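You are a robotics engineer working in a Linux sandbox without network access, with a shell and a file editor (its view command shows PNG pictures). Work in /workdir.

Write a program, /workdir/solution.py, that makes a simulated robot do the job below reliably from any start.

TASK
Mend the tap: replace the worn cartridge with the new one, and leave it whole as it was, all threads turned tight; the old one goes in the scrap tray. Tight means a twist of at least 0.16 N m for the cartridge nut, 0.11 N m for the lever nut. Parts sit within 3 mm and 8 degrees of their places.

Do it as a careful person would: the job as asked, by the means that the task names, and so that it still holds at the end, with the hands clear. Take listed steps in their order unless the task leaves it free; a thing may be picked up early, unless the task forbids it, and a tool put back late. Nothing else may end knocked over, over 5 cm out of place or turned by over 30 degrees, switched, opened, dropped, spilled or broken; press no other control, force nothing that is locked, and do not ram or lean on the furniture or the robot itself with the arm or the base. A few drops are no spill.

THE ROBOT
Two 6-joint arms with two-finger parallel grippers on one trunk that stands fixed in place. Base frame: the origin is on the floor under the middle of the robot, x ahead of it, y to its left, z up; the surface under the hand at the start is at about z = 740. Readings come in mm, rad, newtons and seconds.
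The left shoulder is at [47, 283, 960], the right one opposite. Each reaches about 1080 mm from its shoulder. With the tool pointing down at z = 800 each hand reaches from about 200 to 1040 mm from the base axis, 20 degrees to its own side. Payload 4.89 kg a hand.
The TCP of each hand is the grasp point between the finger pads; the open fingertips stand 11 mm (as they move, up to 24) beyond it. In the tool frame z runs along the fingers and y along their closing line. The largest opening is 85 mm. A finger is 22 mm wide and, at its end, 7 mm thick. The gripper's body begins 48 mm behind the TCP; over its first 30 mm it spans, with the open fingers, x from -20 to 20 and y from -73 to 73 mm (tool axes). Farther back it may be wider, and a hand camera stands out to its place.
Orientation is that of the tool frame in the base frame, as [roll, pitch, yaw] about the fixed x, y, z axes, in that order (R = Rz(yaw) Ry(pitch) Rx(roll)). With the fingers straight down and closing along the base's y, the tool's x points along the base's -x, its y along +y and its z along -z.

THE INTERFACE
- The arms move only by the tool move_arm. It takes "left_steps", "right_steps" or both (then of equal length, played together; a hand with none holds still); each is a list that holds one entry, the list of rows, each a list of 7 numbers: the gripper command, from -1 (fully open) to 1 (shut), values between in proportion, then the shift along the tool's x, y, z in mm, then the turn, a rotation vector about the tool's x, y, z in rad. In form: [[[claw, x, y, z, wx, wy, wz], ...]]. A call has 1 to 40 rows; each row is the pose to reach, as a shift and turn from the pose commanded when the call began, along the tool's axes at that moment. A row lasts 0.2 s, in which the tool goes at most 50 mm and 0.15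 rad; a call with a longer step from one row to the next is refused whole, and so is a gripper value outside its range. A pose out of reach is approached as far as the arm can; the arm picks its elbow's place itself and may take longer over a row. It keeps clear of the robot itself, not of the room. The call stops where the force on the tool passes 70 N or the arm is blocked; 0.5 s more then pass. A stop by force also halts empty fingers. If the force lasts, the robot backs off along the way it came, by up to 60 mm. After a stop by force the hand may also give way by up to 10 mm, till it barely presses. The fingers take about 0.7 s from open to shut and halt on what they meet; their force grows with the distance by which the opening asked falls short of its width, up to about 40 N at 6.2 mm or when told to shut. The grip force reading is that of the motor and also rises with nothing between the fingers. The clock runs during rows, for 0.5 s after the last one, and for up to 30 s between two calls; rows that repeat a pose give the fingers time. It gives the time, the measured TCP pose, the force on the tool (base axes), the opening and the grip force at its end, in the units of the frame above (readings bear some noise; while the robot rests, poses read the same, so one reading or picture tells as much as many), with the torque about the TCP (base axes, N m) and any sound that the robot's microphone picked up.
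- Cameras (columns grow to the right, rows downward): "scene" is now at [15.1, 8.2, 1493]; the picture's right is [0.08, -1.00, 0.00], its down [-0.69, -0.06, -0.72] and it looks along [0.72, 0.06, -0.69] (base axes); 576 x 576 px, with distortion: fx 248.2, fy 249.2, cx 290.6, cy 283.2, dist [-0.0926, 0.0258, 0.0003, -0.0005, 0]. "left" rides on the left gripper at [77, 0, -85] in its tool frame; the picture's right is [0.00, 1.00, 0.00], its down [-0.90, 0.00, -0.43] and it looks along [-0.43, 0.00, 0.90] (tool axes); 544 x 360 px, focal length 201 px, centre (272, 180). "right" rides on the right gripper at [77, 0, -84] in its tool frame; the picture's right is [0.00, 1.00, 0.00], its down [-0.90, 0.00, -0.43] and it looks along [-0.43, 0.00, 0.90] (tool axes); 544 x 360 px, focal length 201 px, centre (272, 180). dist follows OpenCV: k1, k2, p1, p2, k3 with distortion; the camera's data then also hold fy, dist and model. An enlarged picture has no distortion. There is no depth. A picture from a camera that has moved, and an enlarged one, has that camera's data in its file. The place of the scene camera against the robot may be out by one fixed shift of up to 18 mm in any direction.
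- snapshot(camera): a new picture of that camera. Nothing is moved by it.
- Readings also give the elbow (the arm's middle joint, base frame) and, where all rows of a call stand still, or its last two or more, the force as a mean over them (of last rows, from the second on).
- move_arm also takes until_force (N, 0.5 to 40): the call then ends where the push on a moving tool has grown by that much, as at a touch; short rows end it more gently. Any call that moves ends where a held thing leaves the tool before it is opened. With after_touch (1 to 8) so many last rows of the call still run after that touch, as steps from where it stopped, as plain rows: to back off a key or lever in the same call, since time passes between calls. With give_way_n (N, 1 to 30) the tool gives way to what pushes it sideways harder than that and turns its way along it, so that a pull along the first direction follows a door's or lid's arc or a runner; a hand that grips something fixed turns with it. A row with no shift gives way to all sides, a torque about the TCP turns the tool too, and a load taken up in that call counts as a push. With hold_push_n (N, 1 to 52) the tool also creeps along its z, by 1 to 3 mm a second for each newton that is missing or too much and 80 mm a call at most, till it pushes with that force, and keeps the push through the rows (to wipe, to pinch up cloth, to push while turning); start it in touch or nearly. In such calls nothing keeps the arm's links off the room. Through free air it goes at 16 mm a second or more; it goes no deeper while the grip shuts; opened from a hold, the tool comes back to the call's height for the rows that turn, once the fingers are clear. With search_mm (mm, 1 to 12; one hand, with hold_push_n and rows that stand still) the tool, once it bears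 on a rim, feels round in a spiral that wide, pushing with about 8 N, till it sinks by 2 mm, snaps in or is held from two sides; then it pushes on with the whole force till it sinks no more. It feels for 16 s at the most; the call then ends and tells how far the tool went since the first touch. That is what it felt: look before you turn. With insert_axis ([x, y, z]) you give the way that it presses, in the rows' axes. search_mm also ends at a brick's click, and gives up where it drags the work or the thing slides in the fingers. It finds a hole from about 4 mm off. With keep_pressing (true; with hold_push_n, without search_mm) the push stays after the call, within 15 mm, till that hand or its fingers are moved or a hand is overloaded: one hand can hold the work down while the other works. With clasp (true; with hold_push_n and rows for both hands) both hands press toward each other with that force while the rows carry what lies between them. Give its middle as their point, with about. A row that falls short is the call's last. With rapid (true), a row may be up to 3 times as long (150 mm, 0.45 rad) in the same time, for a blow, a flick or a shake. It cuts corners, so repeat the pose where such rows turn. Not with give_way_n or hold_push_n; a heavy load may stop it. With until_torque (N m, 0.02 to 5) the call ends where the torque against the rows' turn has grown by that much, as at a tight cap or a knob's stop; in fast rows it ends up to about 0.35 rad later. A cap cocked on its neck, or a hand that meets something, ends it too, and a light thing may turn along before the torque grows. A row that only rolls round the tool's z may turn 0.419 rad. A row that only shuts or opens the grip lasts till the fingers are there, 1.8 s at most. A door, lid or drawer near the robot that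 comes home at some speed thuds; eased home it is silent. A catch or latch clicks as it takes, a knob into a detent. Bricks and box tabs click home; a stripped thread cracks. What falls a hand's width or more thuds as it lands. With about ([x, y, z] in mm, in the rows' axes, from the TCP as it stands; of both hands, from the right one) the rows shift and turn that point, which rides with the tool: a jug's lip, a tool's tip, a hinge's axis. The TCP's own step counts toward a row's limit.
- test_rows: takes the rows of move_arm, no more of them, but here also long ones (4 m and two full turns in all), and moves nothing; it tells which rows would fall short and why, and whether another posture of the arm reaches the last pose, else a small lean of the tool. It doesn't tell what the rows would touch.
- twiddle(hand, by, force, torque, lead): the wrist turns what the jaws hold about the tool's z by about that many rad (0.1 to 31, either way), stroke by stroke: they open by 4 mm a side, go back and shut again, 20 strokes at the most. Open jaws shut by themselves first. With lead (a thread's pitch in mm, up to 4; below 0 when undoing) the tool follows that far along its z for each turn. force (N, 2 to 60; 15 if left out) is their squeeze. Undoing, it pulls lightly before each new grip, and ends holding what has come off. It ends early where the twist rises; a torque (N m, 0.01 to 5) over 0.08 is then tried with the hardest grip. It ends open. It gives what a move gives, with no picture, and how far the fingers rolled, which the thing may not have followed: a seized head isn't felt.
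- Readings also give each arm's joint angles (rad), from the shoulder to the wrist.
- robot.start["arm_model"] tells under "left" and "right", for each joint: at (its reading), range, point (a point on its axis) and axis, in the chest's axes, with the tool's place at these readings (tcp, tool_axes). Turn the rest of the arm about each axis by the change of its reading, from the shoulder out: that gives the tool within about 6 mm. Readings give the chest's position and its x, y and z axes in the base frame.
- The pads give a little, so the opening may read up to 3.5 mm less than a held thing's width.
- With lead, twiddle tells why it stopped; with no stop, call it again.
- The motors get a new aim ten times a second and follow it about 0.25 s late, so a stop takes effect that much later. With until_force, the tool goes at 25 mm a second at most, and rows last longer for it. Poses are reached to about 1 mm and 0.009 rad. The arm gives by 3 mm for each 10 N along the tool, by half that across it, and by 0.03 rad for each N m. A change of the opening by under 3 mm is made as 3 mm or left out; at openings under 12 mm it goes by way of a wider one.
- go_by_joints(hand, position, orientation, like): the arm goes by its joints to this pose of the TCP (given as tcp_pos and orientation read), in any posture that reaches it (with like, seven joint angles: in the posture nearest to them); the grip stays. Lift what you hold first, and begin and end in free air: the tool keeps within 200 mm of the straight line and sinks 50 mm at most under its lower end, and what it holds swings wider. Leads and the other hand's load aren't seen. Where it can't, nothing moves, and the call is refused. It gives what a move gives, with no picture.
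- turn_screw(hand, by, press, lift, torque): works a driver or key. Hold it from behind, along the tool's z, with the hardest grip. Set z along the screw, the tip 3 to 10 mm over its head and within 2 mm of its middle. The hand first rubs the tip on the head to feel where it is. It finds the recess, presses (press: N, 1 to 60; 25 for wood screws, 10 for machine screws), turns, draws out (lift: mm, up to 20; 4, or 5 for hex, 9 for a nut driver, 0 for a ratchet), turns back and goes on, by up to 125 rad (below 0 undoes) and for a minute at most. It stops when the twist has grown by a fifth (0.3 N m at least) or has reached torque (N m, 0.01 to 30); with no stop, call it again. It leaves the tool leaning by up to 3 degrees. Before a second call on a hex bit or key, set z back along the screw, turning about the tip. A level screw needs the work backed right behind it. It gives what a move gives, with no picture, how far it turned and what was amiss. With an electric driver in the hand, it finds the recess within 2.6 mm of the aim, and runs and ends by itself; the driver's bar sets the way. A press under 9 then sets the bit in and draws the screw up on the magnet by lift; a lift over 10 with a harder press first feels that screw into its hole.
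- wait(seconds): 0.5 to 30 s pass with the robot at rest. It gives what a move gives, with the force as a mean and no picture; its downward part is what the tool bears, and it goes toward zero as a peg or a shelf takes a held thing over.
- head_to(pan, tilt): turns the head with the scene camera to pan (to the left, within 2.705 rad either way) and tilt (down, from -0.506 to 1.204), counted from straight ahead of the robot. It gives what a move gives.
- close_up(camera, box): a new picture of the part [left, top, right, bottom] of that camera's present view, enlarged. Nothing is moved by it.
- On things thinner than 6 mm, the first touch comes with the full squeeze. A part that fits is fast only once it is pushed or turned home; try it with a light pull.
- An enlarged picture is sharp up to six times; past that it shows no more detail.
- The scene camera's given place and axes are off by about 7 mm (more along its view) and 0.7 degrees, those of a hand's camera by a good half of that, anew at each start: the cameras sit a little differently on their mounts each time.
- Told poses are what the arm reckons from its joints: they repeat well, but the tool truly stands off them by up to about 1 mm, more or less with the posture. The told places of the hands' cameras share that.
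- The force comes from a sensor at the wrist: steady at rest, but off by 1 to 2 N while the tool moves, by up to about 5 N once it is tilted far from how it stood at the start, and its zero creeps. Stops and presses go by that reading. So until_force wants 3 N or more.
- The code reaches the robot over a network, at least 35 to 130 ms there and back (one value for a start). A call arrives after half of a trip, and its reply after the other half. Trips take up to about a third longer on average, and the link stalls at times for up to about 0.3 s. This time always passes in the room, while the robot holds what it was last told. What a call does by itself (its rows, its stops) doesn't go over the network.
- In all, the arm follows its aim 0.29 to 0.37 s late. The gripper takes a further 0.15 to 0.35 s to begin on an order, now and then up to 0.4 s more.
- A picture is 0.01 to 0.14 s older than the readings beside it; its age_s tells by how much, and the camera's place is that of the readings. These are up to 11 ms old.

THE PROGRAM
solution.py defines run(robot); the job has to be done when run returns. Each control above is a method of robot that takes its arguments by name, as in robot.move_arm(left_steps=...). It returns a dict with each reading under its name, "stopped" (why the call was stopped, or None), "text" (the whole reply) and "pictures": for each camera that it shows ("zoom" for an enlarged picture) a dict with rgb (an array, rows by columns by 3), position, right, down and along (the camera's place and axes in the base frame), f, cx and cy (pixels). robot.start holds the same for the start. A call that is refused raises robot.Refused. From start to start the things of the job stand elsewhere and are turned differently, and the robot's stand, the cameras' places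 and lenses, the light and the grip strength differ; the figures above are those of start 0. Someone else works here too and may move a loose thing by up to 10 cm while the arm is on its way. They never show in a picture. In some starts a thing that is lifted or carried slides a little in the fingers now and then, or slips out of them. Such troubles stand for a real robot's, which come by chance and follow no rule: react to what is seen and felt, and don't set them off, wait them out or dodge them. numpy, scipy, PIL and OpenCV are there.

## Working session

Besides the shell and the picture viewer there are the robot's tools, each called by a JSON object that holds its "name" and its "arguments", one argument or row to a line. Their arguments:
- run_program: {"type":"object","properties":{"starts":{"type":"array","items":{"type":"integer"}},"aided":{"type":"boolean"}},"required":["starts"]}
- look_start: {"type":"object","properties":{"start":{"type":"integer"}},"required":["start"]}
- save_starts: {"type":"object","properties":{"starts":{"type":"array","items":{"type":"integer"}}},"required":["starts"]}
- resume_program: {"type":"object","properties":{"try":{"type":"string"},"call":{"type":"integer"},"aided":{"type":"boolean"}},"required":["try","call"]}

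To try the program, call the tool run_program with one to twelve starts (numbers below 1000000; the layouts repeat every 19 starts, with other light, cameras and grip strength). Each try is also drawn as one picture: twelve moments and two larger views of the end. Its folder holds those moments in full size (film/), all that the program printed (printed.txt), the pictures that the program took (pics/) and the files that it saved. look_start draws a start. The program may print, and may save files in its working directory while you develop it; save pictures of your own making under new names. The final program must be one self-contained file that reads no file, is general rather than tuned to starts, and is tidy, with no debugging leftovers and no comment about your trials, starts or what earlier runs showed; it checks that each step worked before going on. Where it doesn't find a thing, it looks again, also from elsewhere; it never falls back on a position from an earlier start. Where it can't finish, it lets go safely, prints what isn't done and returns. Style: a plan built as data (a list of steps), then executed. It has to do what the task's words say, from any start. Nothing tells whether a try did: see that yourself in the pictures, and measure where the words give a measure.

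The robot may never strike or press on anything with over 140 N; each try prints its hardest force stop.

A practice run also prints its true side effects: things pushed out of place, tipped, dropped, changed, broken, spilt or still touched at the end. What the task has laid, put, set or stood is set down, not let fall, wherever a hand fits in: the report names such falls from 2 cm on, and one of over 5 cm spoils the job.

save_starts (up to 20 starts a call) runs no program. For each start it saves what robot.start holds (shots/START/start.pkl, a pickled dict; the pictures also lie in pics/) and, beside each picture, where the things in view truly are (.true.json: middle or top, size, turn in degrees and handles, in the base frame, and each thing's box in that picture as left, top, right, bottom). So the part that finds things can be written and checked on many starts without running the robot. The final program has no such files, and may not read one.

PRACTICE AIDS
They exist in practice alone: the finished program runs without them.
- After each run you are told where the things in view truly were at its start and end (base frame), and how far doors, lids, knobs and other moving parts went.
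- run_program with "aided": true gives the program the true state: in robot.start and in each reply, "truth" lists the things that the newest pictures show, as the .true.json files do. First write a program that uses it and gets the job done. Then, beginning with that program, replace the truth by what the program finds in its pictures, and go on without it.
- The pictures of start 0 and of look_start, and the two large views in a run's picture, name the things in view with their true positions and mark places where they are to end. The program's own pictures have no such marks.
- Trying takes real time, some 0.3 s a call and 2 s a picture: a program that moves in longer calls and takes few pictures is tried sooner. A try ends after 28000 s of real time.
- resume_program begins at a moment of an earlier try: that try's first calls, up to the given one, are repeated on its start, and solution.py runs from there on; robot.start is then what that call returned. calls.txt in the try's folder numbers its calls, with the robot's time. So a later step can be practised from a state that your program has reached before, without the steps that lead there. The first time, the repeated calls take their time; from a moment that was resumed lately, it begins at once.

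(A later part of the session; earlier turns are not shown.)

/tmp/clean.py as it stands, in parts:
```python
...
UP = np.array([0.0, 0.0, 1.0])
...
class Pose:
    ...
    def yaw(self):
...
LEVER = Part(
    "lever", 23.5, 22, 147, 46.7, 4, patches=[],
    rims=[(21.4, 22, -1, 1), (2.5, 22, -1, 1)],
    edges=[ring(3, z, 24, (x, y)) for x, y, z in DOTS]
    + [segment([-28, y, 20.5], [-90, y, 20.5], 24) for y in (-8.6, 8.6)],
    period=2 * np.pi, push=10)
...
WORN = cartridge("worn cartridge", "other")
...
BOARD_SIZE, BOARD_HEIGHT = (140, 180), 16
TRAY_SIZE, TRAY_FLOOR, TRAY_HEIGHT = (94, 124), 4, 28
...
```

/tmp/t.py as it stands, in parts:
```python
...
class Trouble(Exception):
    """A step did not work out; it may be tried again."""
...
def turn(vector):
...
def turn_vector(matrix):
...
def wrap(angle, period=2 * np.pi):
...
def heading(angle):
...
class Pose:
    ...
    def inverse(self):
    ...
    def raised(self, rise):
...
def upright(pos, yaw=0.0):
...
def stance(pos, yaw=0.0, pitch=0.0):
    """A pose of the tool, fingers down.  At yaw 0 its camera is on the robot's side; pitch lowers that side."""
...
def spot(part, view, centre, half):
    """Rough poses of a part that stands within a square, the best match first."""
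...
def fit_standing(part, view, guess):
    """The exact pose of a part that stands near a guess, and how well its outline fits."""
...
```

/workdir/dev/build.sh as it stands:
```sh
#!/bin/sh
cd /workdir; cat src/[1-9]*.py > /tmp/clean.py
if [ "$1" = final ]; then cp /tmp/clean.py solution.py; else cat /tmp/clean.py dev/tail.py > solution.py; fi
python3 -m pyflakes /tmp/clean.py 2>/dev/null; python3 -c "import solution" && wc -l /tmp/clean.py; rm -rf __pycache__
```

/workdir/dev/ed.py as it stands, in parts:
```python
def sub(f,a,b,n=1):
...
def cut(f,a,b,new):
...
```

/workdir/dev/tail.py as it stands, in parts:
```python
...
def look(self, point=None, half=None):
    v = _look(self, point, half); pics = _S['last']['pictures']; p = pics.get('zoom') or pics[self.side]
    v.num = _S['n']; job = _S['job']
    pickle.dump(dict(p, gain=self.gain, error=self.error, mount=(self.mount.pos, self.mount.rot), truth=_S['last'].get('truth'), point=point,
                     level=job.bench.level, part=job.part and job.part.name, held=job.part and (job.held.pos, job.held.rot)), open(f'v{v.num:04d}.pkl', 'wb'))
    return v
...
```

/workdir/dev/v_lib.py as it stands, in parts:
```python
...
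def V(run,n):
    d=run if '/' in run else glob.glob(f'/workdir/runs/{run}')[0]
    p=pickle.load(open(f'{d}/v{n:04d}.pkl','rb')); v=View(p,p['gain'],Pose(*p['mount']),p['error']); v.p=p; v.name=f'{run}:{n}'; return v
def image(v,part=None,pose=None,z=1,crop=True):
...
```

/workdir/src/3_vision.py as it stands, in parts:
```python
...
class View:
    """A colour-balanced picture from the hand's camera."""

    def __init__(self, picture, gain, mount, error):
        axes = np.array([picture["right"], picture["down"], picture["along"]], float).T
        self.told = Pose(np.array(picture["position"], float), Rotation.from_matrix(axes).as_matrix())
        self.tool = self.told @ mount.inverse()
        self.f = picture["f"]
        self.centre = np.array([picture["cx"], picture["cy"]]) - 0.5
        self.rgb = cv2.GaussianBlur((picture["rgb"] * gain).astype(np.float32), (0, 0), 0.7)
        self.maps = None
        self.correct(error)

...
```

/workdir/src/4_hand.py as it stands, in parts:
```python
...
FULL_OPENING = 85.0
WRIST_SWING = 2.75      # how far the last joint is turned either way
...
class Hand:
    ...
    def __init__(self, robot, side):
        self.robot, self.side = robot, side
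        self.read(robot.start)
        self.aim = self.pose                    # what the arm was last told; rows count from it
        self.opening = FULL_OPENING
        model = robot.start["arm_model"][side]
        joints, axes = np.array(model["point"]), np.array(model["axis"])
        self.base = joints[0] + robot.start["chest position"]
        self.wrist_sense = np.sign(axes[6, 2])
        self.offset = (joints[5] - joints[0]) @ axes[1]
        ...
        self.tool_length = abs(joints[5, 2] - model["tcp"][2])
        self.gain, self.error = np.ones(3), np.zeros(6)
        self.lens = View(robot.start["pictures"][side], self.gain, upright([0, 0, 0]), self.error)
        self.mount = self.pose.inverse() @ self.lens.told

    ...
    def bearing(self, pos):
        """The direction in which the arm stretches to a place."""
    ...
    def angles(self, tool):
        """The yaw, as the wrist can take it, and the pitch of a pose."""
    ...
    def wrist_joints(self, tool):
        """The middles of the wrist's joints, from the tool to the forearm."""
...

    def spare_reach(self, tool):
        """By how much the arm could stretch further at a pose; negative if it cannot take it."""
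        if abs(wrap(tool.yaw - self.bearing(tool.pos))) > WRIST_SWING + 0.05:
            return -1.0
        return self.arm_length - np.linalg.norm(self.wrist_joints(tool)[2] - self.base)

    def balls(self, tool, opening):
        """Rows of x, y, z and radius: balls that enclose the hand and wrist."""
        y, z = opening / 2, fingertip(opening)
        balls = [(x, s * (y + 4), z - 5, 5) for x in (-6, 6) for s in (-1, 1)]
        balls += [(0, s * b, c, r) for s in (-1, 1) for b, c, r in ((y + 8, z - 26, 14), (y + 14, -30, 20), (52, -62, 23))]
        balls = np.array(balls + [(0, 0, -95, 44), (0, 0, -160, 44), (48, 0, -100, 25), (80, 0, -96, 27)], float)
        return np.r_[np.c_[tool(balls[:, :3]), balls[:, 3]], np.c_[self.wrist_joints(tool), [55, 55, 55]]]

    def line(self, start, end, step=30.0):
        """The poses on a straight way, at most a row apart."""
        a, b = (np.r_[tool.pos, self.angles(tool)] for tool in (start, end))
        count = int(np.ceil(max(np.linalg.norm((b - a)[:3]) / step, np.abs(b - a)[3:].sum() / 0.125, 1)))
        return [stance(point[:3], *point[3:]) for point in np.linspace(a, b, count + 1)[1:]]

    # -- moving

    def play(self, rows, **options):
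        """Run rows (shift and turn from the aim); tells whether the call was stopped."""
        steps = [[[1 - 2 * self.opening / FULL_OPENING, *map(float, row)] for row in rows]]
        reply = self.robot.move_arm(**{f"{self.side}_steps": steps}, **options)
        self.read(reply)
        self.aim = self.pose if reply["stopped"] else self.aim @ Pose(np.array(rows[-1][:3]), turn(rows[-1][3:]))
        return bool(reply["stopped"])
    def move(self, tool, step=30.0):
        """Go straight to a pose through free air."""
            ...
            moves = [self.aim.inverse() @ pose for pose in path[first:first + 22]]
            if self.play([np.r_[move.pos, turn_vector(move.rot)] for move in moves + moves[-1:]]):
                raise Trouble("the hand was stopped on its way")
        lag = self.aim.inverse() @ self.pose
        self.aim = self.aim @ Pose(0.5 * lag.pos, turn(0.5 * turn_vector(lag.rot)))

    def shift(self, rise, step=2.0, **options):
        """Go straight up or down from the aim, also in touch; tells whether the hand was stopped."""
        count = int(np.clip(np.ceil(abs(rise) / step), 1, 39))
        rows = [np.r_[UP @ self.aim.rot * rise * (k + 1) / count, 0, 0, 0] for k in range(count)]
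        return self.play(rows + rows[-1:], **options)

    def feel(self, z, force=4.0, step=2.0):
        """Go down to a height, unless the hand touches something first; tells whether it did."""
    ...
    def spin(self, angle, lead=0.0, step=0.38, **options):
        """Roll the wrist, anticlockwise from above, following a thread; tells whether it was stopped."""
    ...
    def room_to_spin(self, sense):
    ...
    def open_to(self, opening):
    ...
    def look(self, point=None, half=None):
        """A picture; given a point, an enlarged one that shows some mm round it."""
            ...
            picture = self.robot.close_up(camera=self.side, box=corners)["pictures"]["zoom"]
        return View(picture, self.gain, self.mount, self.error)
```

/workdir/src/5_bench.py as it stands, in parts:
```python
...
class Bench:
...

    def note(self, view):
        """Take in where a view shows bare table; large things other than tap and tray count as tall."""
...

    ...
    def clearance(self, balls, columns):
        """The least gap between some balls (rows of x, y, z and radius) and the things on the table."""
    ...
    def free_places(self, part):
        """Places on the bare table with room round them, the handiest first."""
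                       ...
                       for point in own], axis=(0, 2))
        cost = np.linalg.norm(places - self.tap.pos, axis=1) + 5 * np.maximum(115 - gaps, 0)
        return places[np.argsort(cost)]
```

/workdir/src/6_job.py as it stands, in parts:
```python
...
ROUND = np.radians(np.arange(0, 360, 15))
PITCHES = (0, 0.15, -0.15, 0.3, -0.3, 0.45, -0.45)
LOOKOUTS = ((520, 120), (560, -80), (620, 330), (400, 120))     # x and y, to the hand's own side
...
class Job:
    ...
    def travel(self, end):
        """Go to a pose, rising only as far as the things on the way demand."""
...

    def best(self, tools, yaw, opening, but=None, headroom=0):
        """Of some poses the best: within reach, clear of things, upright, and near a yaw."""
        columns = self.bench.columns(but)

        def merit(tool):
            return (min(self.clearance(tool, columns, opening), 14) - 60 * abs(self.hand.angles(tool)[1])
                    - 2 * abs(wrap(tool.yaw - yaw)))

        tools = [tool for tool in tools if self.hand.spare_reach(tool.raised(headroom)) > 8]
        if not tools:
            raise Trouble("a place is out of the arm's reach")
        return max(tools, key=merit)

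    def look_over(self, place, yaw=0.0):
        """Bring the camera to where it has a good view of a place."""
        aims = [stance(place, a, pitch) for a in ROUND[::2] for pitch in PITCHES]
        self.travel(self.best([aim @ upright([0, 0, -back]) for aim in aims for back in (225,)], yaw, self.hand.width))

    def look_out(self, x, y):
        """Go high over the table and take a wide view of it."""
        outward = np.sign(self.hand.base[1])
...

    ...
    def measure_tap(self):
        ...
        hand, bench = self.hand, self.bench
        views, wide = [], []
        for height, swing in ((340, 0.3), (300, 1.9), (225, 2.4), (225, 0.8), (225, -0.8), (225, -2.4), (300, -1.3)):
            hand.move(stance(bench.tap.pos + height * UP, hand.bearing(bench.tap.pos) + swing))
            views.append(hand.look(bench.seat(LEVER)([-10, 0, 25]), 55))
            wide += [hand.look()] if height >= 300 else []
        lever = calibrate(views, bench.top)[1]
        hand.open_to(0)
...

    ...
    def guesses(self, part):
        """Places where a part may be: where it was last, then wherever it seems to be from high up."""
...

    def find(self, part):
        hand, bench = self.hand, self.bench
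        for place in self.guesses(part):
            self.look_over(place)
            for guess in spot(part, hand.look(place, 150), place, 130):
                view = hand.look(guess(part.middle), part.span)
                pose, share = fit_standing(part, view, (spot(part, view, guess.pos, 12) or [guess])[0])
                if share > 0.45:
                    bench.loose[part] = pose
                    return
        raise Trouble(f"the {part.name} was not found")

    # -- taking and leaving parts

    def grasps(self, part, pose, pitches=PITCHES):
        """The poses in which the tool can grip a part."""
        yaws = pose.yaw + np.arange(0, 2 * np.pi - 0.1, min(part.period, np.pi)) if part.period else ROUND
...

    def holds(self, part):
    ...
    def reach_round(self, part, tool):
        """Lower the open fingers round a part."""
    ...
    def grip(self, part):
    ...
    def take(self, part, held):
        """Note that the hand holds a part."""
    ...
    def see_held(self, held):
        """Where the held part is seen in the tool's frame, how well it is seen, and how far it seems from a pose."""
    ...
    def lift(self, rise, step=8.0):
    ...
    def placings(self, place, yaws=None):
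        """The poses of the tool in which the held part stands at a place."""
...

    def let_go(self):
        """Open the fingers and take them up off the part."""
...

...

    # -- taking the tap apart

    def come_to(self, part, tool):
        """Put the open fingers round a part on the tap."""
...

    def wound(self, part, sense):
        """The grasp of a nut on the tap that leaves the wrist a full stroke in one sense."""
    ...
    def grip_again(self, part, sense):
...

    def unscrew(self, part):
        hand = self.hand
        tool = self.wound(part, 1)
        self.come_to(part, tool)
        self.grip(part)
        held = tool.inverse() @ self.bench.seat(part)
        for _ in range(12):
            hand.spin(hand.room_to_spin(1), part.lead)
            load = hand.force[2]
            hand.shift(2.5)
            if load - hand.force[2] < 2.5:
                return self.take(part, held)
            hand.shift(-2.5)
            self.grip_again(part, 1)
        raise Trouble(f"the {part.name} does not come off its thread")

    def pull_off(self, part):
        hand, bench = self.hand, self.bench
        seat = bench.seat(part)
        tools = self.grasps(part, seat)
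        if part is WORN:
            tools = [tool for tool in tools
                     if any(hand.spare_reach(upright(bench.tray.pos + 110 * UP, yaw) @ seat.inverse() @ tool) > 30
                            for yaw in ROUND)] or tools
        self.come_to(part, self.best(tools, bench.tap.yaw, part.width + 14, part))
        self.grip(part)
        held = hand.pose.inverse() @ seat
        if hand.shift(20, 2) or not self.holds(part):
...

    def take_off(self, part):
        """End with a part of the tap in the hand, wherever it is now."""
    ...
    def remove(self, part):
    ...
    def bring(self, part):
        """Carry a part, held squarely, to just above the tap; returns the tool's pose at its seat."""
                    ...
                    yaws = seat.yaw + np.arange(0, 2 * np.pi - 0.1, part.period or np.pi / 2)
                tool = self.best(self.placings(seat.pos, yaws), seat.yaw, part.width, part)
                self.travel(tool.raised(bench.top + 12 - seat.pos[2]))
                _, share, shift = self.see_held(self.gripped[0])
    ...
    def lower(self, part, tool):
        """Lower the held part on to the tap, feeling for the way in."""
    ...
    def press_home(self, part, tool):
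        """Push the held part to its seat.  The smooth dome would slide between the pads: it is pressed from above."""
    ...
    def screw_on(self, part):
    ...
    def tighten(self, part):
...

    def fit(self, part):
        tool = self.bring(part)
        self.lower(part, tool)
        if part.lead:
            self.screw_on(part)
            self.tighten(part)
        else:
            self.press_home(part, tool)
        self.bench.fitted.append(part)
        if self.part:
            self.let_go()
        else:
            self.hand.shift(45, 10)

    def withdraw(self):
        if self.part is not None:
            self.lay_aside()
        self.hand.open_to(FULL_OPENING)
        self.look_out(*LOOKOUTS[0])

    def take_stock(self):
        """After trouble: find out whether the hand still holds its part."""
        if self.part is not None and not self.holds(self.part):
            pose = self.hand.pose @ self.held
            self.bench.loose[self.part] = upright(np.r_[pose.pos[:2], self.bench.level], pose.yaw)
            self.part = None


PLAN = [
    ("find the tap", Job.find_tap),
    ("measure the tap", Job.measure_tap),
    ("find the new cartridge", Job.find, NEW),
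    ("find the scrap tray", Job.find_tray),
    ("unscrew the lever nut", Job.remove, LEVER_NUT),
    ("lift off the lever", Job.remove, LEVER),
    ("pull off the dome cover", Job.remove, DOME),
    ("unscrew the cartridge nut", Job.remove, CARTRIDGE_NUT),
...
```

```bash
cd /workdir/dev; cat ed.py; cat sum.py; python3 - <<'EOF'
from ed import *
# ---- camera shift
sub('3_vision.py','''    def __init__(self, picture, gain, mount, error):
        axes = np.array([picture["right"], picture["down"], picture["along"]], float).T
        self.told = Pose(np.array(picture["position"], float), Rotation.from_matrix(axes).as_matrix())
''','''    def __init__(self, picture, gain, bias, mount, error):
        axes = np.array([picture["right"], picture["down"], picture["along"]], float).T
        self.told = Pose(picture["position"] - bias, Rotation.from_matrix(axes).as_matrix())
''')
sub('4_hand.py','''        self.gain, self.error = np.ones(3), np.zeros(6)
        self.lens = View(robot.start["pictures"][side], self.gain, upright([0, 0, 0]), self.error)
''','''        self.gain, self.bias, self.error = np.ones(3), np.zeros(3), np.zeros(6)
        self.lens = View(robot.start["pictures"][side], self.gain, self.bias, upright([0, 0, 0]), self.error)
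''')
sub('4_hand.py','''        return View(picture, self.gain, self.mount, self.error)
''','''        return View(picture, self.gain, self.bias, self.mount, self.error)

    def match_camera(self, views, poses):
        """Make the camera's told places agree with the tool's, from views at several yaws and their poses.

        They differ by one shift in the base frame and one in the tool's; returns the first."""
        gaps = np.concatenate([view.tool.pos - pose.pos for view, pose in zip(views, poses)])
        shifts = np.linalg.lstsq(np.vstack([np.c_[np.eye(3), pose.rot[:, :2]] for pose in poses]), gaps, rcond=None)[0]
        self.bias = self.bias + shifts[:3]
        self.mount = upright([*shifts[3:], 0]) @ self.mount
        return shifts[:3]
''')
sub('6_job.py','''        views, wide = [], []
''','''        views, poses, wide = [], [], []
''')
sub('6_job.py','''            wide += [hand.look()] if height >= 300 else []
''','''            poses.append(hand.pose)
            wide += [hand.look()] if height >= 300 else []
        bias = hand.match_camera(views, poses)
        for view in views + wide:
            view.told.pos -= bias
''')
sub('../dev/tail.py',"gain=self.gain, error=self.error,","gain=self.gain, bias=self.bias, error=self.error,")
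sub('../dev/v_lib.py',"View(p,p['gain'],Pose","View(p,p['gain'],p.get('bias',np.zeros(3)),Pose")
EOF
cat ../dev/layouts.json | head -c 600
```

```text
def sub(f,a,b,n=1):
    p='/workdir/src/'+f if '/' not in f else f; s=open(p).read()
    assert a in s,(f,a)
    if n==1: assert s.count(a)==1,(f,a,s.count(a))
    open(p,'w').write(s.replace(a,b))
def cut(f,a,b,new):
    p='/workdir/src/'+f if '/' not in f else f; s=open(p).read(); i=s.index(a); j=s.index(b,i) if b else len(s)
    open(p,'w').write(s[:i]+new+s[j:])
import sys,glob,re
run=sys.argv[1]; pat=sys.argv[2] if len(sys.argv)>2 else r'MOVED|TROUBLE|Traceback|Error|leaves|left the|thud|crack'; N=int(sys.argv[3]) if len(sys.argv)>3 else 8
for d in sorted(glob.glob(f'/workdir/runs/{run}_start*'),key=lambda s:int(s.split('start')[1])):
    out=[];last=None
    for l in open(d+'/log.txt'):
        if re.search(pat,l):
            l=re.sub(r' +',' ',l.strip()); l=re.sub(r'\. \d+ \[.*?\] .*?->','->',l); l=re.sub(r'TRUE@\d+','T',l)
            key=l.split(']')[0]+('T' if 'TROUBLE' in l else l)
            if key!=last: out.append(l[:int(sys.argv[4]) if len(sys.argv)>4 else 170])
            last=key
    if out: print('==',d.split('/')[-1],len(out)); print('\n'.join(out[:N]))
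{"0": {"tap": [750.0, 150.0], "new": [614.0, 80.0], "newyaw": 179.0, "tray": [760.0, -130.0], "trayyaw": -90.0}, "1": {"tap": [800.0, 250.0], "new": [923.0, 191.0], "newyaw": 88.0, "tray": [810.0, -30.0], "trayyaw": -90.0}, "2": {"tap": [650.0, 50.0], "new": [516.0, 96.0], "newyaw": 103.0, "tray": [569.0, -122.0], "trayyaw": 136.0}, "3": {"tap": [700.0, 50.0], "new": [808.0, 1.0], "newyaw": -121.0, "tray": [710.0, -230.0], "trayyaw": -90.0}, "4": {"tap": [850.0, 200.0], "new": [668.0, 55.0], "newyaw": 171.0, "tray": [834.0, -3.0], "trayyaw": -170.0}, "5": {"tap": [700.0, 50.0], "new": [523.0, 
```

```bash
cd /workdir/dev; python3 - <<'EOF'
from ed import *
cut('4_hand.py','    def spare_reach(self, tool):','    def balls(self','''    def spare_reach(self, tool):
        """By how much the arm could stretch further at a pose."""
        return self.arm_length - np.linalg.norm(self.wrist_joints(tool)[2] - self.base)

    def can_take(self, tool, spare=8):
        return self.spare_reach(tool) > spare and abs(wrap(tool.yaw - self.bearing(tool.pos))) < WRIST_SWING + 0.05

    def drawn_in(self, tool):
        """A pose, brought nearer to the shoulder if the arm is too short for it."""
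        return Pose(tool.pos - 1.5 * max(5 - self.spare_reach(tool), 0) * heading(self.bearing(tool.pos)), tool.rot)

''')
cut('4_hand.py','    def line(self','    # -- moving','''    def line(self, start, end, step=30.0):
        """The poses on a straight way, at most a row apart."""
        a, b = (np.r_[tool.pos, self.angles(tool)] for tool in (start, end))

        def poses(count):
            points = np.linspace(a, b, int(np.ceil(max(count, 1))) + 1)
            return [self.drawn_in(stance(point[:3], *point[3:])) for point in points]

        path = poses(max(np.linalg.norm((b - a)[:3]) / step, np.abs(b - a)[3:].sum() / 0.125))
        longest = np.linalg.norm(np.diff([tool.pos for tool in path], axis=0), axis=1).max()
        return (path if longest < 40 else poses(len(path) * longest / 35))[1:]

''')
cut('4_hand.py','            if self.play([np.r_[move.pos','    def shift(self','''            if self.play([np.r_[move.pos, turn_vector(move.rot)] for move in moves + moves[-1:]]):
                raise Trouble("the hand was stopped on its way")
            lag = self.aim.inverse() @ self.pose
            if np.linalg.norm(lag.pos) > 8:
                self.aim = self.pose
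                raise Trouble("the arm fell short")
        self.aim = self.aim @ Pose(0.5 * lag.pos, turn(0.5 * turn_vector(lag.rot)))

''')
sub('5_bench.py','''    def note(self, view):''','''    def floor(self, place):
        """The point on the board, in the tray or on the table, under a place."""
        for pose, size, height in ((self.tap, BOARD_SIZE, BOARD_HEIGHT), (self.tray, TRAY_SIZE, TRAY_FLOOR)):
            if pose is not None and (np.abs(pose.inverse()(place)[:2]) < np.array(size) / 2).all():
                return np.r_[place[:2], self.level + height]
        return np.r_[place[:2], self.level]

    def note(self, view):''')
sub('5_bench.py','''        cost = np.linalg.norm(places - self.tap.pos, axis=1) + 5 * np.maximum(115 - gaps, 0)
''','''        ways = places - self.tap.pos
        cost = np.linalg.norm(ways, axis=1) + np.maximum(ways[:, 0], 0) + 5 * np.maximum(115 - gaps, 0)
''')
cut('6_job.py','    def best(self','    def look_out','''    def best(self, tools, yaw, opening, but=None, headroom=0):
        """Of some poses the best: within reach, clear of things, upright, and near a yaw."""
        hand, columns = self.hand, self.bench.columns(but)

        def merit(tool):
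            gap = self.clearance(tool, columns, opening)
            ease = min(gap, 14) + min(hand.spare_reach(tool), 40) / 5 - 2 * abs(wrap(tool.yaw - yaw))
            return gap > 2, -round(abs(hand.angles(tool)[1]) / 0.15), ease

        tools = [tool for tool in tools if hand.can_take(tool.raised(headroom))]
        if not tools:
            raise Trouble("a place is out of the arm's reach")
        return max(tools, key=merit)

    def look_over(self, place, yaw=0.0):
        """Bring the camera to where it has a good view of a place."""
        tools = [stance(place, a, pitch) @ upright([0, 0, -225]) for a in ROUND[::2] for pitch in PITCHES]
        self.travel(self.best(tools, yaw, self.hand.width))

''')
cut('6_job.py','    def find(self, part):','    # -- taking and leaving','''    def find(self, part):
        hand, bench = self.hand, self.bench
        last_yaw = bench.loose[part].yaw if part in bench.loose else 0.0
        for place in self.guesses(part):
            self.look_over(place)
            for guess in spot(part, hand.look(place, 150), place, 130):
                view = hand.look(guess(part.middle), part.span)
                floor = bench.floor(guess.pos)
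                guess = (spot(part, view, floor, 18) or [upright(floor, guess.yaw)])[0]
                pose, share = fit_standing(part, view, guess)
                if share > 0.45:
                    bench.loose[part] = pose if part.period else upright(pose.pos, last_yaw)
                    return
        raise Trouble(f"the {part.name} was not found")

''')
cut('6_job.py','    def let_go(self):','    # -- taking the tap apart','''    def over_tap(self):
        return np.linalg.norm(((self.hand.pose @ self.held).pos - self.bench.tap.pos)[:2]) < 10

    def let_go(self):
        """Open the fingers, take them up off the part, and note where it stays."""
        bench, part, pose = self.bench, self.part, self.hand.pose @ self.held
        if self.over_tap():
            bench.fitted.append(part)
        else:
            bench.loose[part] = upright(bench.floor(pose.pos), pose.yaw)
        self.part = None
        self.hand.open_to(part.width + 18)
        self.hand.shift(part.height - part.tips + 15, 10)

    def set_down(self, tool):
        """Stand the held part where it is with the tool at a pose."""
        hand, part, place = self.hand, self.part, tool @ self.held
        self.travel(tool.raised(40))
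        seen, share, shift = self.see_held(self.held)
        touched = hand.feel(tool.pos[2] + 10, 5, 5) or hand.feel(tool.pos[2] - 12)
        if not self.holds(part):
            raise Trouble(f"the {part.name} slipped out of the fingers")
        if touched and hand.pose.pos[2] > tool.pos[2] + 4:
            hand.feel(tool.pos[2], 15)
        if not touched or hand.pose.pos[2] > tool.pos[2] + 14:
            hand.shift(30, 10)
            raise Trouble(f"the {part.name} did not come to stand where it should")
        self.let_go()

    def lay_aside(self):
        """Stand the held part on a free place within easy reach."""
        hand, bench, part = self.hand, self.bench, self.part
        columns = bench.columns()
        for place in bench.free_places(part):
            if (110 < hand.spare_reach(stance(place + 225 * UP, hand.bearing(place))) < 420
                    and self.clearance(stance(place + 20 * UP), columns, FULL_OPENING) > 25):
                yaws = [bench.tap.yaw] if part is LEVER else None
                return self.set_down(self.best(self.placings(place, yaws), hand.pose.yaw, part.width + 18))
        raise Trouble(f"there is no room for the {part.name}")

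''')
cut('6_job.py','    def come_to(self','    def wound(self','''    def grip_on_tap(self, part, tool):
        hand, bench = self.hand, self.bench
        self.travel(stance(np.r_[tool.pos[:2], bench.top + 40], *hand.angles(tool)))
        hand.open_to(part.width + 14)
        hand.move(tool.raised(part.height - part.tips + 8), 10)
        try:
            self.reach_round(part, tool)
            self.grip(part)
        except Trouble:
            if part in bench.loose:     # it fell over the tap, but not back on to it
                bench.fitted.remove(part)
            raise
        self.take(part, hand.pose.inverse() @ bench.seat(part))

''')
cut('6_job.py','    def unscrew(self','    def take_off(self','''    def unscrew(self, part):
        hand = self.hand
        self.grip_on_tap(part, self.wound(part, 1))
        self.held.pos[:2] = 0
        for _ in range(12):
            hand.spin(hand.room_to_spin(1), part.lead)
            load = hand.force[2]
            hand.shift(2.5)
            if load - hand.force[2] < 2.5:
                return
            hand.shift(-2.5)
            self.grip_again(part, 1)
        raise Trouble(f"the {part.name} does not come off its thread")

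    def pull_off(self, part):
        hand, bench = self.hand, self.bench
        seat = bench.seat(part)
        tools = self.grasps(part, seat, [0])
        if part is WORN:        # leaning, the hand reaches further towards the tray
            place = bench.tray.pos + 110 * UP
            pitch = next((pitch for pitch in PITCHES if pitch >= 0
                          and hand.can_take(stance(place, hand.bearing(place), pitch), 25)), max(PITCHES))
            tools = self.grasps(part, seat, [pitch])
        self.grip_on_tap(part, self.best(tools, bench.tap.yaw, part.width + 14))
        self.lift(20, 2)

''')
sub('6_job.py','''                tool = self.best(self.placings(seat.pos, yaws), seat.yaw, part.width, part)
''','''                tool = self.best(self.placings(seat.pos, yaws), (seat @ self.held.inverse()).yaw, part.width)
''')
cut('6_job.py','    def fit(self, part):','PLAN = [','''    def fit(self, part):
        if part in self.bench.fitted:       # an attempt has failed and left it there
            self.remove(part)
        tool = self.bring(part)
        self.lower(part, tool)
        if part.lead:
            self.screw_on(part)
            self.tighten(part)
        else:
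            self.press_home(part, tool)
        if self.part:
            self.let_go()
        else:
            self.hand.shift(45, 10)

    def withdraw(self):
        if self.part is not None:
            self.lay_aside()
        self.hand.open_to(FULL_OPENING)
        self.look_out(*LOOKOUTS[0])

    def take_stock(self):
        """After trouble: find out whether the hand still holds its part, and free the hand if it is caught."""
        hand, bench, part = self.hand, self.bench, self.part
        if part is None:
            return
        hand.open_to(hand.opening)
        pose = hand.pose @ self.held
        if not self.holds(part):
            self.let_go()
            bench.loose[part] = upright(bench.floor(pose.pos), pose.yaw)
        elif part.lead and self.over_tap() and pose.pos[2] < bench.seat(part).pos[2] + part.entry + 4:
            self.let_go()


''')
EOF
./build.sh
```

```text
1188 /tmp/clean.py
```

```bash
cd /workdir/dev; python3 - <<'EOF'
from ed import *
sub('6_job.py','''        self.held.pos[:2] = 0
''','')
EOF
./build.sh
```

```text
1187 /tmp/clean.py
```

{"name": "run_program", "arguments": {
  "starts": [1,3,5,7,8,9,10,11],
  "aided": true
}}

```text
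start 1: the program ran to its end; ended at 814 s after 442 calls; force stops 0; side effects: none; picture: runs/019_start1/film.png
truly, at the start (base frame, mm): new cartridge middle [923.0, 191.0, 778.0], turned 88.0 degrees; mixer lever middle [764.0, 250.0, 898.0], turned -90.0 degrees; dome cover middle [800.0, 250.0, 870.0], turned -90.0 degrees; lever nut middle [800.0, 250.0, 916.0], turned -90.0 degrees; scrap top [810.0, -30.0, 744.0], turned -90.0 degrees
truly, at the end (base frame, mm): new cartridge middle [800.0, 250.0, 880.0], turned 89.0 degrees; mixer lever middle [765.0, 248.0, 898.0], turned -87.0 degrees; dome cover middle [800.0, 250.0, 870.0], turned -90.0 degrees; lever nut middle [800.0, 250.0, 916.0], turned -176.0 degrees; worn cartridge middle [812.0, -32.0, 782.0], turned -105.0 degrees; scrap top [810.0, -30.0, 744.0], turned -90.0 degrees
screw the cartridge nut tight: the cartridge nut is no longer where it was seen
The tap is mended.
t 814.0 calls 442

start 3: the program ran to its end; ended at 827 s after 466 calls; force stops 0; side effects: none; picture: runs/019_start3/film.png
truly, at the start (base frame, mm): new cartridge middle [808.0, 1.0, 778.0], turned -121.0 degrees; mixer lever middle [664.0, 50.0, 898.0], turned -90.0 degrees; dome cover middle [700.0, 50.0, 870.0], turned -90.0 degrees; lever nut middle [700.0, 50.0, 916.0], turned -90.0 degrees; scrap top [710.0, -230.0, 744.0], turned -90.0 degrees; scrap tray middle [710.0, -230.0, 754.0], turned -90.0 degrees
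truly, at the end (base frame, mm): new cartridge middle [700.0, 50.0, 880.0], turned -93.0 degrees; mixer lever middle [665.0, 51.0, 898.0], turned -93.0 degrees; dome cover middle [700.0, 50.0, 870.0], turned -90.0 degrees; lever nut middle [700.0, 50.0, 916.0], turned 167.0 degrees; worn cartridge middle [713.0, -232.0, 782.0], turned -135.0 degrees; scrap top [710.0, -230.0, 744.0], turned -90.0 degrees
The tap is mended.
t 826.5 calls 466

start 5: the program ran to its end; ended at 843 s after 512 calls; force stops 0; side effects: none; picture: runs/019_start5/film.png
truly, at the start (base frame, mm): new cartridge middle [523.0, -99.0, 778.0], turned -71.0 degrees; mixer lever middle [664.0, 50.0, 898.0], turned -90.0 degrees; dome cover middle [700.0, 50.0, 870.0], turned -90.0 degrees; lever nut middle [700.0, 50.0, 916.0], turned -90.0 degrees; scrap top [710.0, -230.0, 744.0], turned -90.0 degrees
truly, at the end (base frame, mm): new cartridge middle [700.0, 49.0, 880.0], turned -91.0 degrees; mixer lever middle [665.0, 50.0, 898.0], turned -90.0 degrees; dome cover middle [700.0, 50.0, 870.0], turned -90.0 degrees; lever nut middle [700.0, 50.0, 916.0], turned 167.0 degrees; worn cartridge middle [708.0, -232.0, 782.0], turned -135.0 degrees; scrap top [710.0, -230.0, 744.0], turned -90.0 degrees
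The tap is mended.
t 842.5 calls 512

start 7: the program ran to its end; ended at 1362 s after 1007 calls; force stops 0; side effects: mx new is still touched; picture: runs/019_start7/film.png
truly, at the start (base frame, mm): new cartridge middle [817.0, -22.0, 778.0], turned 78.0 degrees; mixer lever middle [714.0, 150.0, 898.0], turned -90.0 degrees; dome cover middle [750.0, 150.0, 870.0], turned -90.0 degrees; lever nut middle [750.0, 150.0, 916.0], turned -90.0 degrees; scrap top [651.0, -95.0, 744.0], turned -73.0 degrees; scrap tray middle [651.0, -95.0, 754.0], turned -73.0 degrees
truly, at the end (base frame, mm): new cartridge middle [428.0, 159.0, 901.0], turned 90.0 degrees; mixer lever middle [535.0, 279.0, 751.0], turned -90.0 degrees; cartridge nut middle [601.0, 420.0, 748.0], turned 87.0 degrees; dome cover middle [520.0, 49.0, 754.0], turned -90.0 degrees; lever nut middle [720.0, 360.0, 747.0], turned 42.0 degrees; worn cartridge middle [758.0, 151.0, 901.0], turned -88.0 degrees; scrap top [651.0, -95.0, 744.0], turned -73.0 degrees; scrap tray middle [651.0, -95.0, 754.0], turned -73.0 degrees
put the worn cartridge in the scrap tray: the worn cartridge slipped out of the fingers
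put the worn cartridge in the scrap tray: the fingers did not get round the worn cartridge
put the worn cartridge in the scrap tray: the worn cartridge was not found
push in the new cartridge: the new cartridge keeps sliding in the fingers
push in the new cartridge: the new cartridge keeps sliding in the fingers
push in the new cartridge: the new cartridge keeps sliding in the fingers
push in the new cartridge: the arm fell short
Not done: push in the new cartridge; screw the cartridge nut tight; press on the dome cover; put on the lever; screw the lever nut tight; take the hand away
t 1361.9 calls 1007

start 8: the program ran to its end; ended at 1076 s after 537 calls; force stops 0; side effects: none; picture: runs/019_start8/film.png
truly, at the start (base frame, mm): new cartridge middle [507.0, 7.0, 778.0], turned 53.0 degrees; mixer lever middle [614.0, 200.0, 898.0], turned -90.0 degrees; dome cover middle [650.0, 200.0, 870.0], turned -90.0 degrees; lever nut middle [650.0, 200.0, 916.0], turned -90.0 degrees; scrap top [660.0, -80.0, 744.0], turned -90.0 degrees
truly, at the end (base frame, mm): new cartridge middle [651.0, 200.0, 880.0], turned 88.0 degrees; mixer lever middle [615.0, 200.0, 898.0], turned -90.0 degrees; dome cover middle [650.0, 200.0, 870.0], turned -90.0 degrees; lever nut middle [650.0, 200.0, 916.0], turned -145.0 degrees; worn cartridge middle [659.0, -80.0, 782.0], turned -120.0 degrees; scrap top [660.0, -80.0, 744.0], turned -90.0 degrees
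screw the cartridge nut tight: the cartridge nut does not get tight
The tap is mended.
t 1075.8 calls 537

start 9: the program ran to its end; ended at 738 s after 386 calls; force stops 0; side effects: none; picture: runs/019_start9/film.png
truly, at the start (base frame, mm): new cartridge middle [578.0, -97.0, 778.0], turned -39.0 degrees; mixer lever middle [714.0, 50.0, 898.0], turned -90.0 degrees; dome cover middle [750.0, 50.0, 870.0], turned -90.0 degrees; lever nut middle [750.0, 50.0, 916.0], turned -90.0 degrees; scrap top [760.0, -230.0, 744.0], turned -90.0 degrees
truly, at the end (base frame, mm): new cartridge middle [750.0, 50.0, 880.0], turned 0.0 degrees; mixer lever middle [715.0, 48.0, 898.0], turned -88.0 degrees; dome cover middle [750.0, 50.0, 870.0], turned -90.0 degrees; lever nut middle [750.0, 50.0, 916.0], turned -159.0 degrees; worn cartridge middle [756.0, -232.0, 782.0], turned -120.0 degrees; scrap top [760.0, -230.0, 744.0], turned -90.0 degrees
The tap is mended.
t 737.7 calls 386

start 10: the program ran to its end; ended at 765 s after 403 calls; force stops 0; side effects: none; picture: runs/019_start10/film.png
truly, at the start (base frame, mm): new cartridge middle [687.0, 73.0, 778.0], turned 106.0 degrees; mixer lever middle [814.0, 150.0, 898.0], turned -90.0 degrees; dome cover middle [850.0, 150.0, 870.0], turned -90.0 degrees; lever nut middle [850.0, 150.0, 916.0], turned -90.0 degrees; scrap top [860.0, -130.0, 744.0], turned -90.0 degrees
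truly, at the end (base frame, mm): new cartridge middle [850.0, 150.0, 880.0], turned 88.0 degrees; mixer lever middle [815.0, 151.0, 898.0], turned -93.0 degrees; dome cover middle [850.0, 150.0, 870.0], turned -90.0 degrees; lever nut middle [850.0, 150.0, 916.0], turned 177.0 degrees; worn cartridge middle [855.0, -128.0, 782.0], turned -119.0 degrees; scrap top [860.0, -130.0, 744.0], turned -90.0 degrees
The tap is mended.
t 764.9 calls 403

start 11: the program ran to its end; ended at 784 s after 438 calls; force stops 0; side effects: none; picture: runs/019_start11/film.png
truly, at the start (base frame, mm): new cartridge middle [912.0, 0.0, 778.0], turned -59.0 degrees; mixer lever middle [764.0, 150.0, 898.0], turned -90.0 degrees; dome cover middle [800.0, 150.0, 870.0], turned -90.0 degrees; lever nut middle [800.0, 150.0, 916.0], turned -90.0 degrees; scrap top [810.0, -130.0, 744.0], turned -90.0 degrees; scrap tray middle [810.0, -130.0, 754.0], turned -90.0 degrees
truly, at the end (base frame, mm): new cartridge middle [800.0, 149.0, 880.0], turned -89.0 degrees; mixer lever middle [765.0, 149.0, 898.0], turned -89.0 degrees; dome cover middle [800.0, 150.0, 870.0], turned -90.0 degrees; lever nut middle [800.0, 150.0, 916.0], turned 175.0 degrees; worn cartridge middle [809.0, -132.0, 782.0], turned -120.0 degrees; scrap top [810.0, -130.0, 744.0], turned -90.0 degrees
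The tap is mended.
t 783.8 calls 438
```

```bash
cd /workdir; python3 dev/sum.py 019 'MOVED|TROUBLE|Traceback|leaves|left the|thud|crack' 9 190; grep -n -B3 -A22 "> pull_off  worn" runs/019_start7/log.txt | head -40 | cut -c1-220
```

```text
== 019_start1 3
[ 268 463.2] MOVED cartridge nut [47.98 21.78 -0.1 ] tilt 0 yaw 90.0 tcp [530. 250.5 803.4]
[ 268 463.2] ! TROUBLE pick_up the cartridge nut is no longer where it was seen
[ 349 631.5] -> [801.1, 249.6, 926.7] F [0.2, 0.1, -0.4] T 0.0 w 23.8 q 0.049 stopped in row 3 (left hand): the held thing left the tool; the commanded pose is now the measured one
== 019_start3 1
[ 362 624.4] -> [700.0, 49.6, 928.8] F [0.1, -0.4, 0.4] T -0.02 w 24.0 q 0.318 stopped in row 3 (left hand): the held thing left the tool; the commanded pose is now the measured one
== 019_start5 1
[ 423 660.6] -> [698.6, 49.2, 924.5] F [0.3, -0.9, -0.5] T -0.01 w 24.1 q 0.34 stopped in row 3 (left hand): the held thing left the tool; the commanded pose is now the measured one
== 019_start7 40
[ 171 328.3] ! TROUBLE lift the worn cartridge slipped out of the fingers
[ 180 345.0] ! TROUBLE reach_round the fingers did not get round the worn cartridge
[ 184 349.5] MOVED worn cartridge [ -0.53 0.46 104. ] tilt 0 yaw -90.0 tcp [750.8 149.3 980.8]
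[ 331 438.2] ! TROUBLE find the worn cartridge was not found
[ 458 527.8] MOVED new cartridge [-164.65 -73.78 214. ] tilt 0 yaw 61.0 tcp [ 652. -96.3 1025.4]
[ 461 531.5] MOVED new cartridge [-164.65 -73.78 44. ] tilt 1 yaw 61.0 tcp [652. -95.8 855.4]
[ 469 545.8] MOVED new cartridge [-164.65 -73.78 4. ] tilt 0 yaw 61.0 tcp [816. -22.2 966. ]
[ 503 578.0] MOVED worn cartridge [ 99.76 251.51 117. ] tilt 9 yaw -90.0 tcp [748.3 146.2 956.8]
[ 506 583.2] MOVED worn cartridge [ 98.76 251.51 117. ] tilt 9 yaw -91.0 tcp [431.4 163.4 848.9]
== 019_start8 2
[ 328 610.3] ! TROUBLE tighten the cartridge nut does not get tight
[ 451 893.2] -> [649.7, 200.7, 928.6] F [-0.3, 0.8, -1.4] T 0.0 w 23.9 q 0.115 stopped in row 3 (left hand): the held thing left the tool; the commanded pose is now the measured one
== 019_start9 1
[ 289 551.0] -> [750.3, 49.0, 927.1] F [-0.9, -0.1, -0.4] T -0.01 w 24.0 q 0.326 stopped in row 3 (left hand): the held thing left the tool; the commanded pose is now the measured one
== 019_start10 1
[ 305 572.0] -> [850.7, 150.5, 929.3] F [0.4, -0.6, 0.4] T -0.01 w 24.0 q 0.091 stopped in row 3 (left hand): the held thing left the tool; the commanded pose is now the measured one
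== 019_start11 1
[ 351 616.6] -> [800.7, 149.7, 927.4] F [0.0, -1.6, -0.9] T -0.01 w 23.7 q 0.192 stopped in row 3 (left hand): the held thing left the tool; the commanded pose is now the measured one
252-[ 162  306.9]     . 4 [ -0.4    0.14  -0.02 -29.     0.     0.     0.  ]  -> [600.5, 419.5, 793.0] F [1.2, 1.1, -0.9] T -0.01 w 60.1 q 2.304  
253-[ 162  306.9] > scrap  worn cartridge
254-[ 162  306.9]  > take_off  worn cartridge
255:[ 162  306.9]   > pull_off  worn cartridge
256-[ 162  306.9]    > grip_on_tap  worn cartridge P([749.82 149.74 913.2 ] y0.2 t0.0)
257-[ 162  306.9]     > travel  P([749.82 149.74 958.  ] y0.2 t0.0)
258-[ 163  309.2]      . 7 [  -0.4     0.82   -0.1  -165.     -0.      0.     -0.  ]  -> [600.4, 419.5, 957.8] F [0.0, 0.7, -1.1] T -0.03 w 60.1 q 2.304  
259-[ 164  314.4]      . 22 [ -0.4  273.66 142.07   1.23  -0.01  -0.     2.55]  -> [749.5, 149.4, 958.0] F [0.0, 1.3, 0.1] T -0.01 w 60.1 q 0.194  
260-[ 165  315.6]      . 2 [-0.4  -0.16  0.17  0.    0.    0.   -0.  ]  -> [749.5, 149.3, 958.0] F [0.0, 1.2, 0.3] T 0.0 w 60.1 q 0.195  
261-[ 166  317.4]     . 2 [0.48 0.   0.   0.   0.   0.   0.  ]  -> [749.5, 149.3, 958.0] F [0.0, 1.1, 0.3] T -0.01 w 22.1 q 0.195  
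262-[ 167  318.7]     . 2 [ 0.48 -0.16  0.21  7.8   0.    0.   -0.  ]  -> [749.4, 150.1, 949.9] F [0.5, 0.8, -0.5] T 0.01 w 22.1 q 0.194  
263-[ 167  318.7]     > reach_round  worn cartridge P([749.82 149.74 913.2 ] y0.2 t0.0)
264-[ 168  321.7]      . 11 [ 0.48  0.   -0.03 36.85  0.    0.    0.  ] {'until_force': 6} -> [749.8, 149.8, 913.2] F [1.3, 0.2, 0.0] T 0.01 w 22.1 q 0.194  
265-[ 168  321.7]     > grip  worn cartridge
266-[ 169  323.3]      . 2 [1. 0. 0. 0. 0. 0. 0.]  -> [749.8, 149.8, 913.2] F [1.5, 0.5, 0.1] T 0.0 w 8.1 q 0.194  
267-[ 169  323.3]     > take  worn cartridge P([-0.02 -0.18 71.2 ] y-0.1 t0.1)
268-[ 169  323.3]    > lift  20 2
269-[ 170  326.3]     . 11 [  1.    -0.     0.02 -20.     0.     0.     0.  ]  -> [750.5, 149.7, 934.3] F [1.0, 1.7, 2.1] T 0.02 w 8.1 q 0.194  
270-[ 170  326.3]   > lift  22.90 5
271-[ 171  328.3]    . 6 [  1.    -0.     0.02 -22.9    0.     0.     0.  ]  -> [750.3, 149.6, 960.0] F [0.2, 1.4, 4.6] T -0.01 w 0.0 q 0.194  
272-[ 171  328.3]    ! TROUBLE lift the worn cartridge slipped out of the fingers
273-[ 171  328.3]   ! TROUBLE take_off the worn cartridge slipped out of the fingers
274-[ 171  328.3]  ! TROUBLE scrap the worn cartridge slipped out of the fingers
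275-[ 171  328.3] > take_stock 
276-[ 172  329.5]  . 2 [1. 0. 0. 0. 0. 0. 0.]  -> [750.3, 149.6, 960.0] F [0.5, 1.3, 4.5] T -0.01 w 0.0 q 0.194  
277-[ 172  329.5]  > let_go 
--
281-[ 174  333.6]   . 6 [  0.39  -0.     0.04 -44.     0.     0.     0.  ]  -> [749.9, 149.8, 1000.2] F [0.7, -0.4, -0.8] T -0.03 w 26.0 q 0.194  
282-[ 174  333.6] > scrap  worn cartridge
283-[ 174  333.6]  > take_off  worn cartridge
284:[ 174  333.6]   > pull_off  worn cartridge
285-[ 174  333.6]    > grip_on_tap  worn cartridge P([749.82 149.74 913.2 ] y0.2 t0.0)
286-[ 174  333.6]     > travel  P([749.82 149.74 958.  ] y0.2 t0.0)
287-[ 175  335.0]      . 3 [ 0.39 -0.21 -0.22 42.1   0.    0.   -0.  ]  -> [750.3, 149.8, 958.0] F [0.9, -0.3, -0.3] T 0.0 w 26.0 q 0.194  
288-[ 176  336.2]      . 2 [ 0.39  0.24 -0.03 -0.    0.    0.   -0.  ]  -> [750.3, 149.8, 958.2] F [0.8, 0.1, -0.1] T 0.0 w 26.0 q 0.199  
289-[ 177  338.1]     . 2 [0.48 0.   0.   0.   0.   0.   0.  ]  -> [750.3, 149.8, 958.1] F [0.6, 0.2, -0.1] T 0.0 w 22.1 q 0.199  
290-[ 178  339.4]     . 2 [ 0.48  0.24 -0.02  7.9  -0.    0.    0.  ]  -> [749.2, 149.7, 950.4] F [0.5, 1.1, -1.0] T 0.02 w 22.1 q 0.199  
291-[ 178  339.4]     > reach_round  worn cartridge P([749.82 149.74 913.2 ] y0.2 t0.0)
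292-[ 179  342.4]      . 11 [ 0.48 -0.04  0.07 37.1   0.    0.    0.  ] {'until_force': 6} -> [750.0, 149.6, 915.1] F [1.0, 1.2, 1.8] T 0.02 w 22.1 q 0.199 stopped in row 11 (left hand): the force on the tool changed by 
293-[ 180  345.0]      . 9 [  0.48   0.    -0.27 -76.     0.     0.     0.  ]  -> [750.1, 149.5, 991.4] F [0.6, 0.6, 0.0] T -0.02 w 22.1 q 0.199  
```

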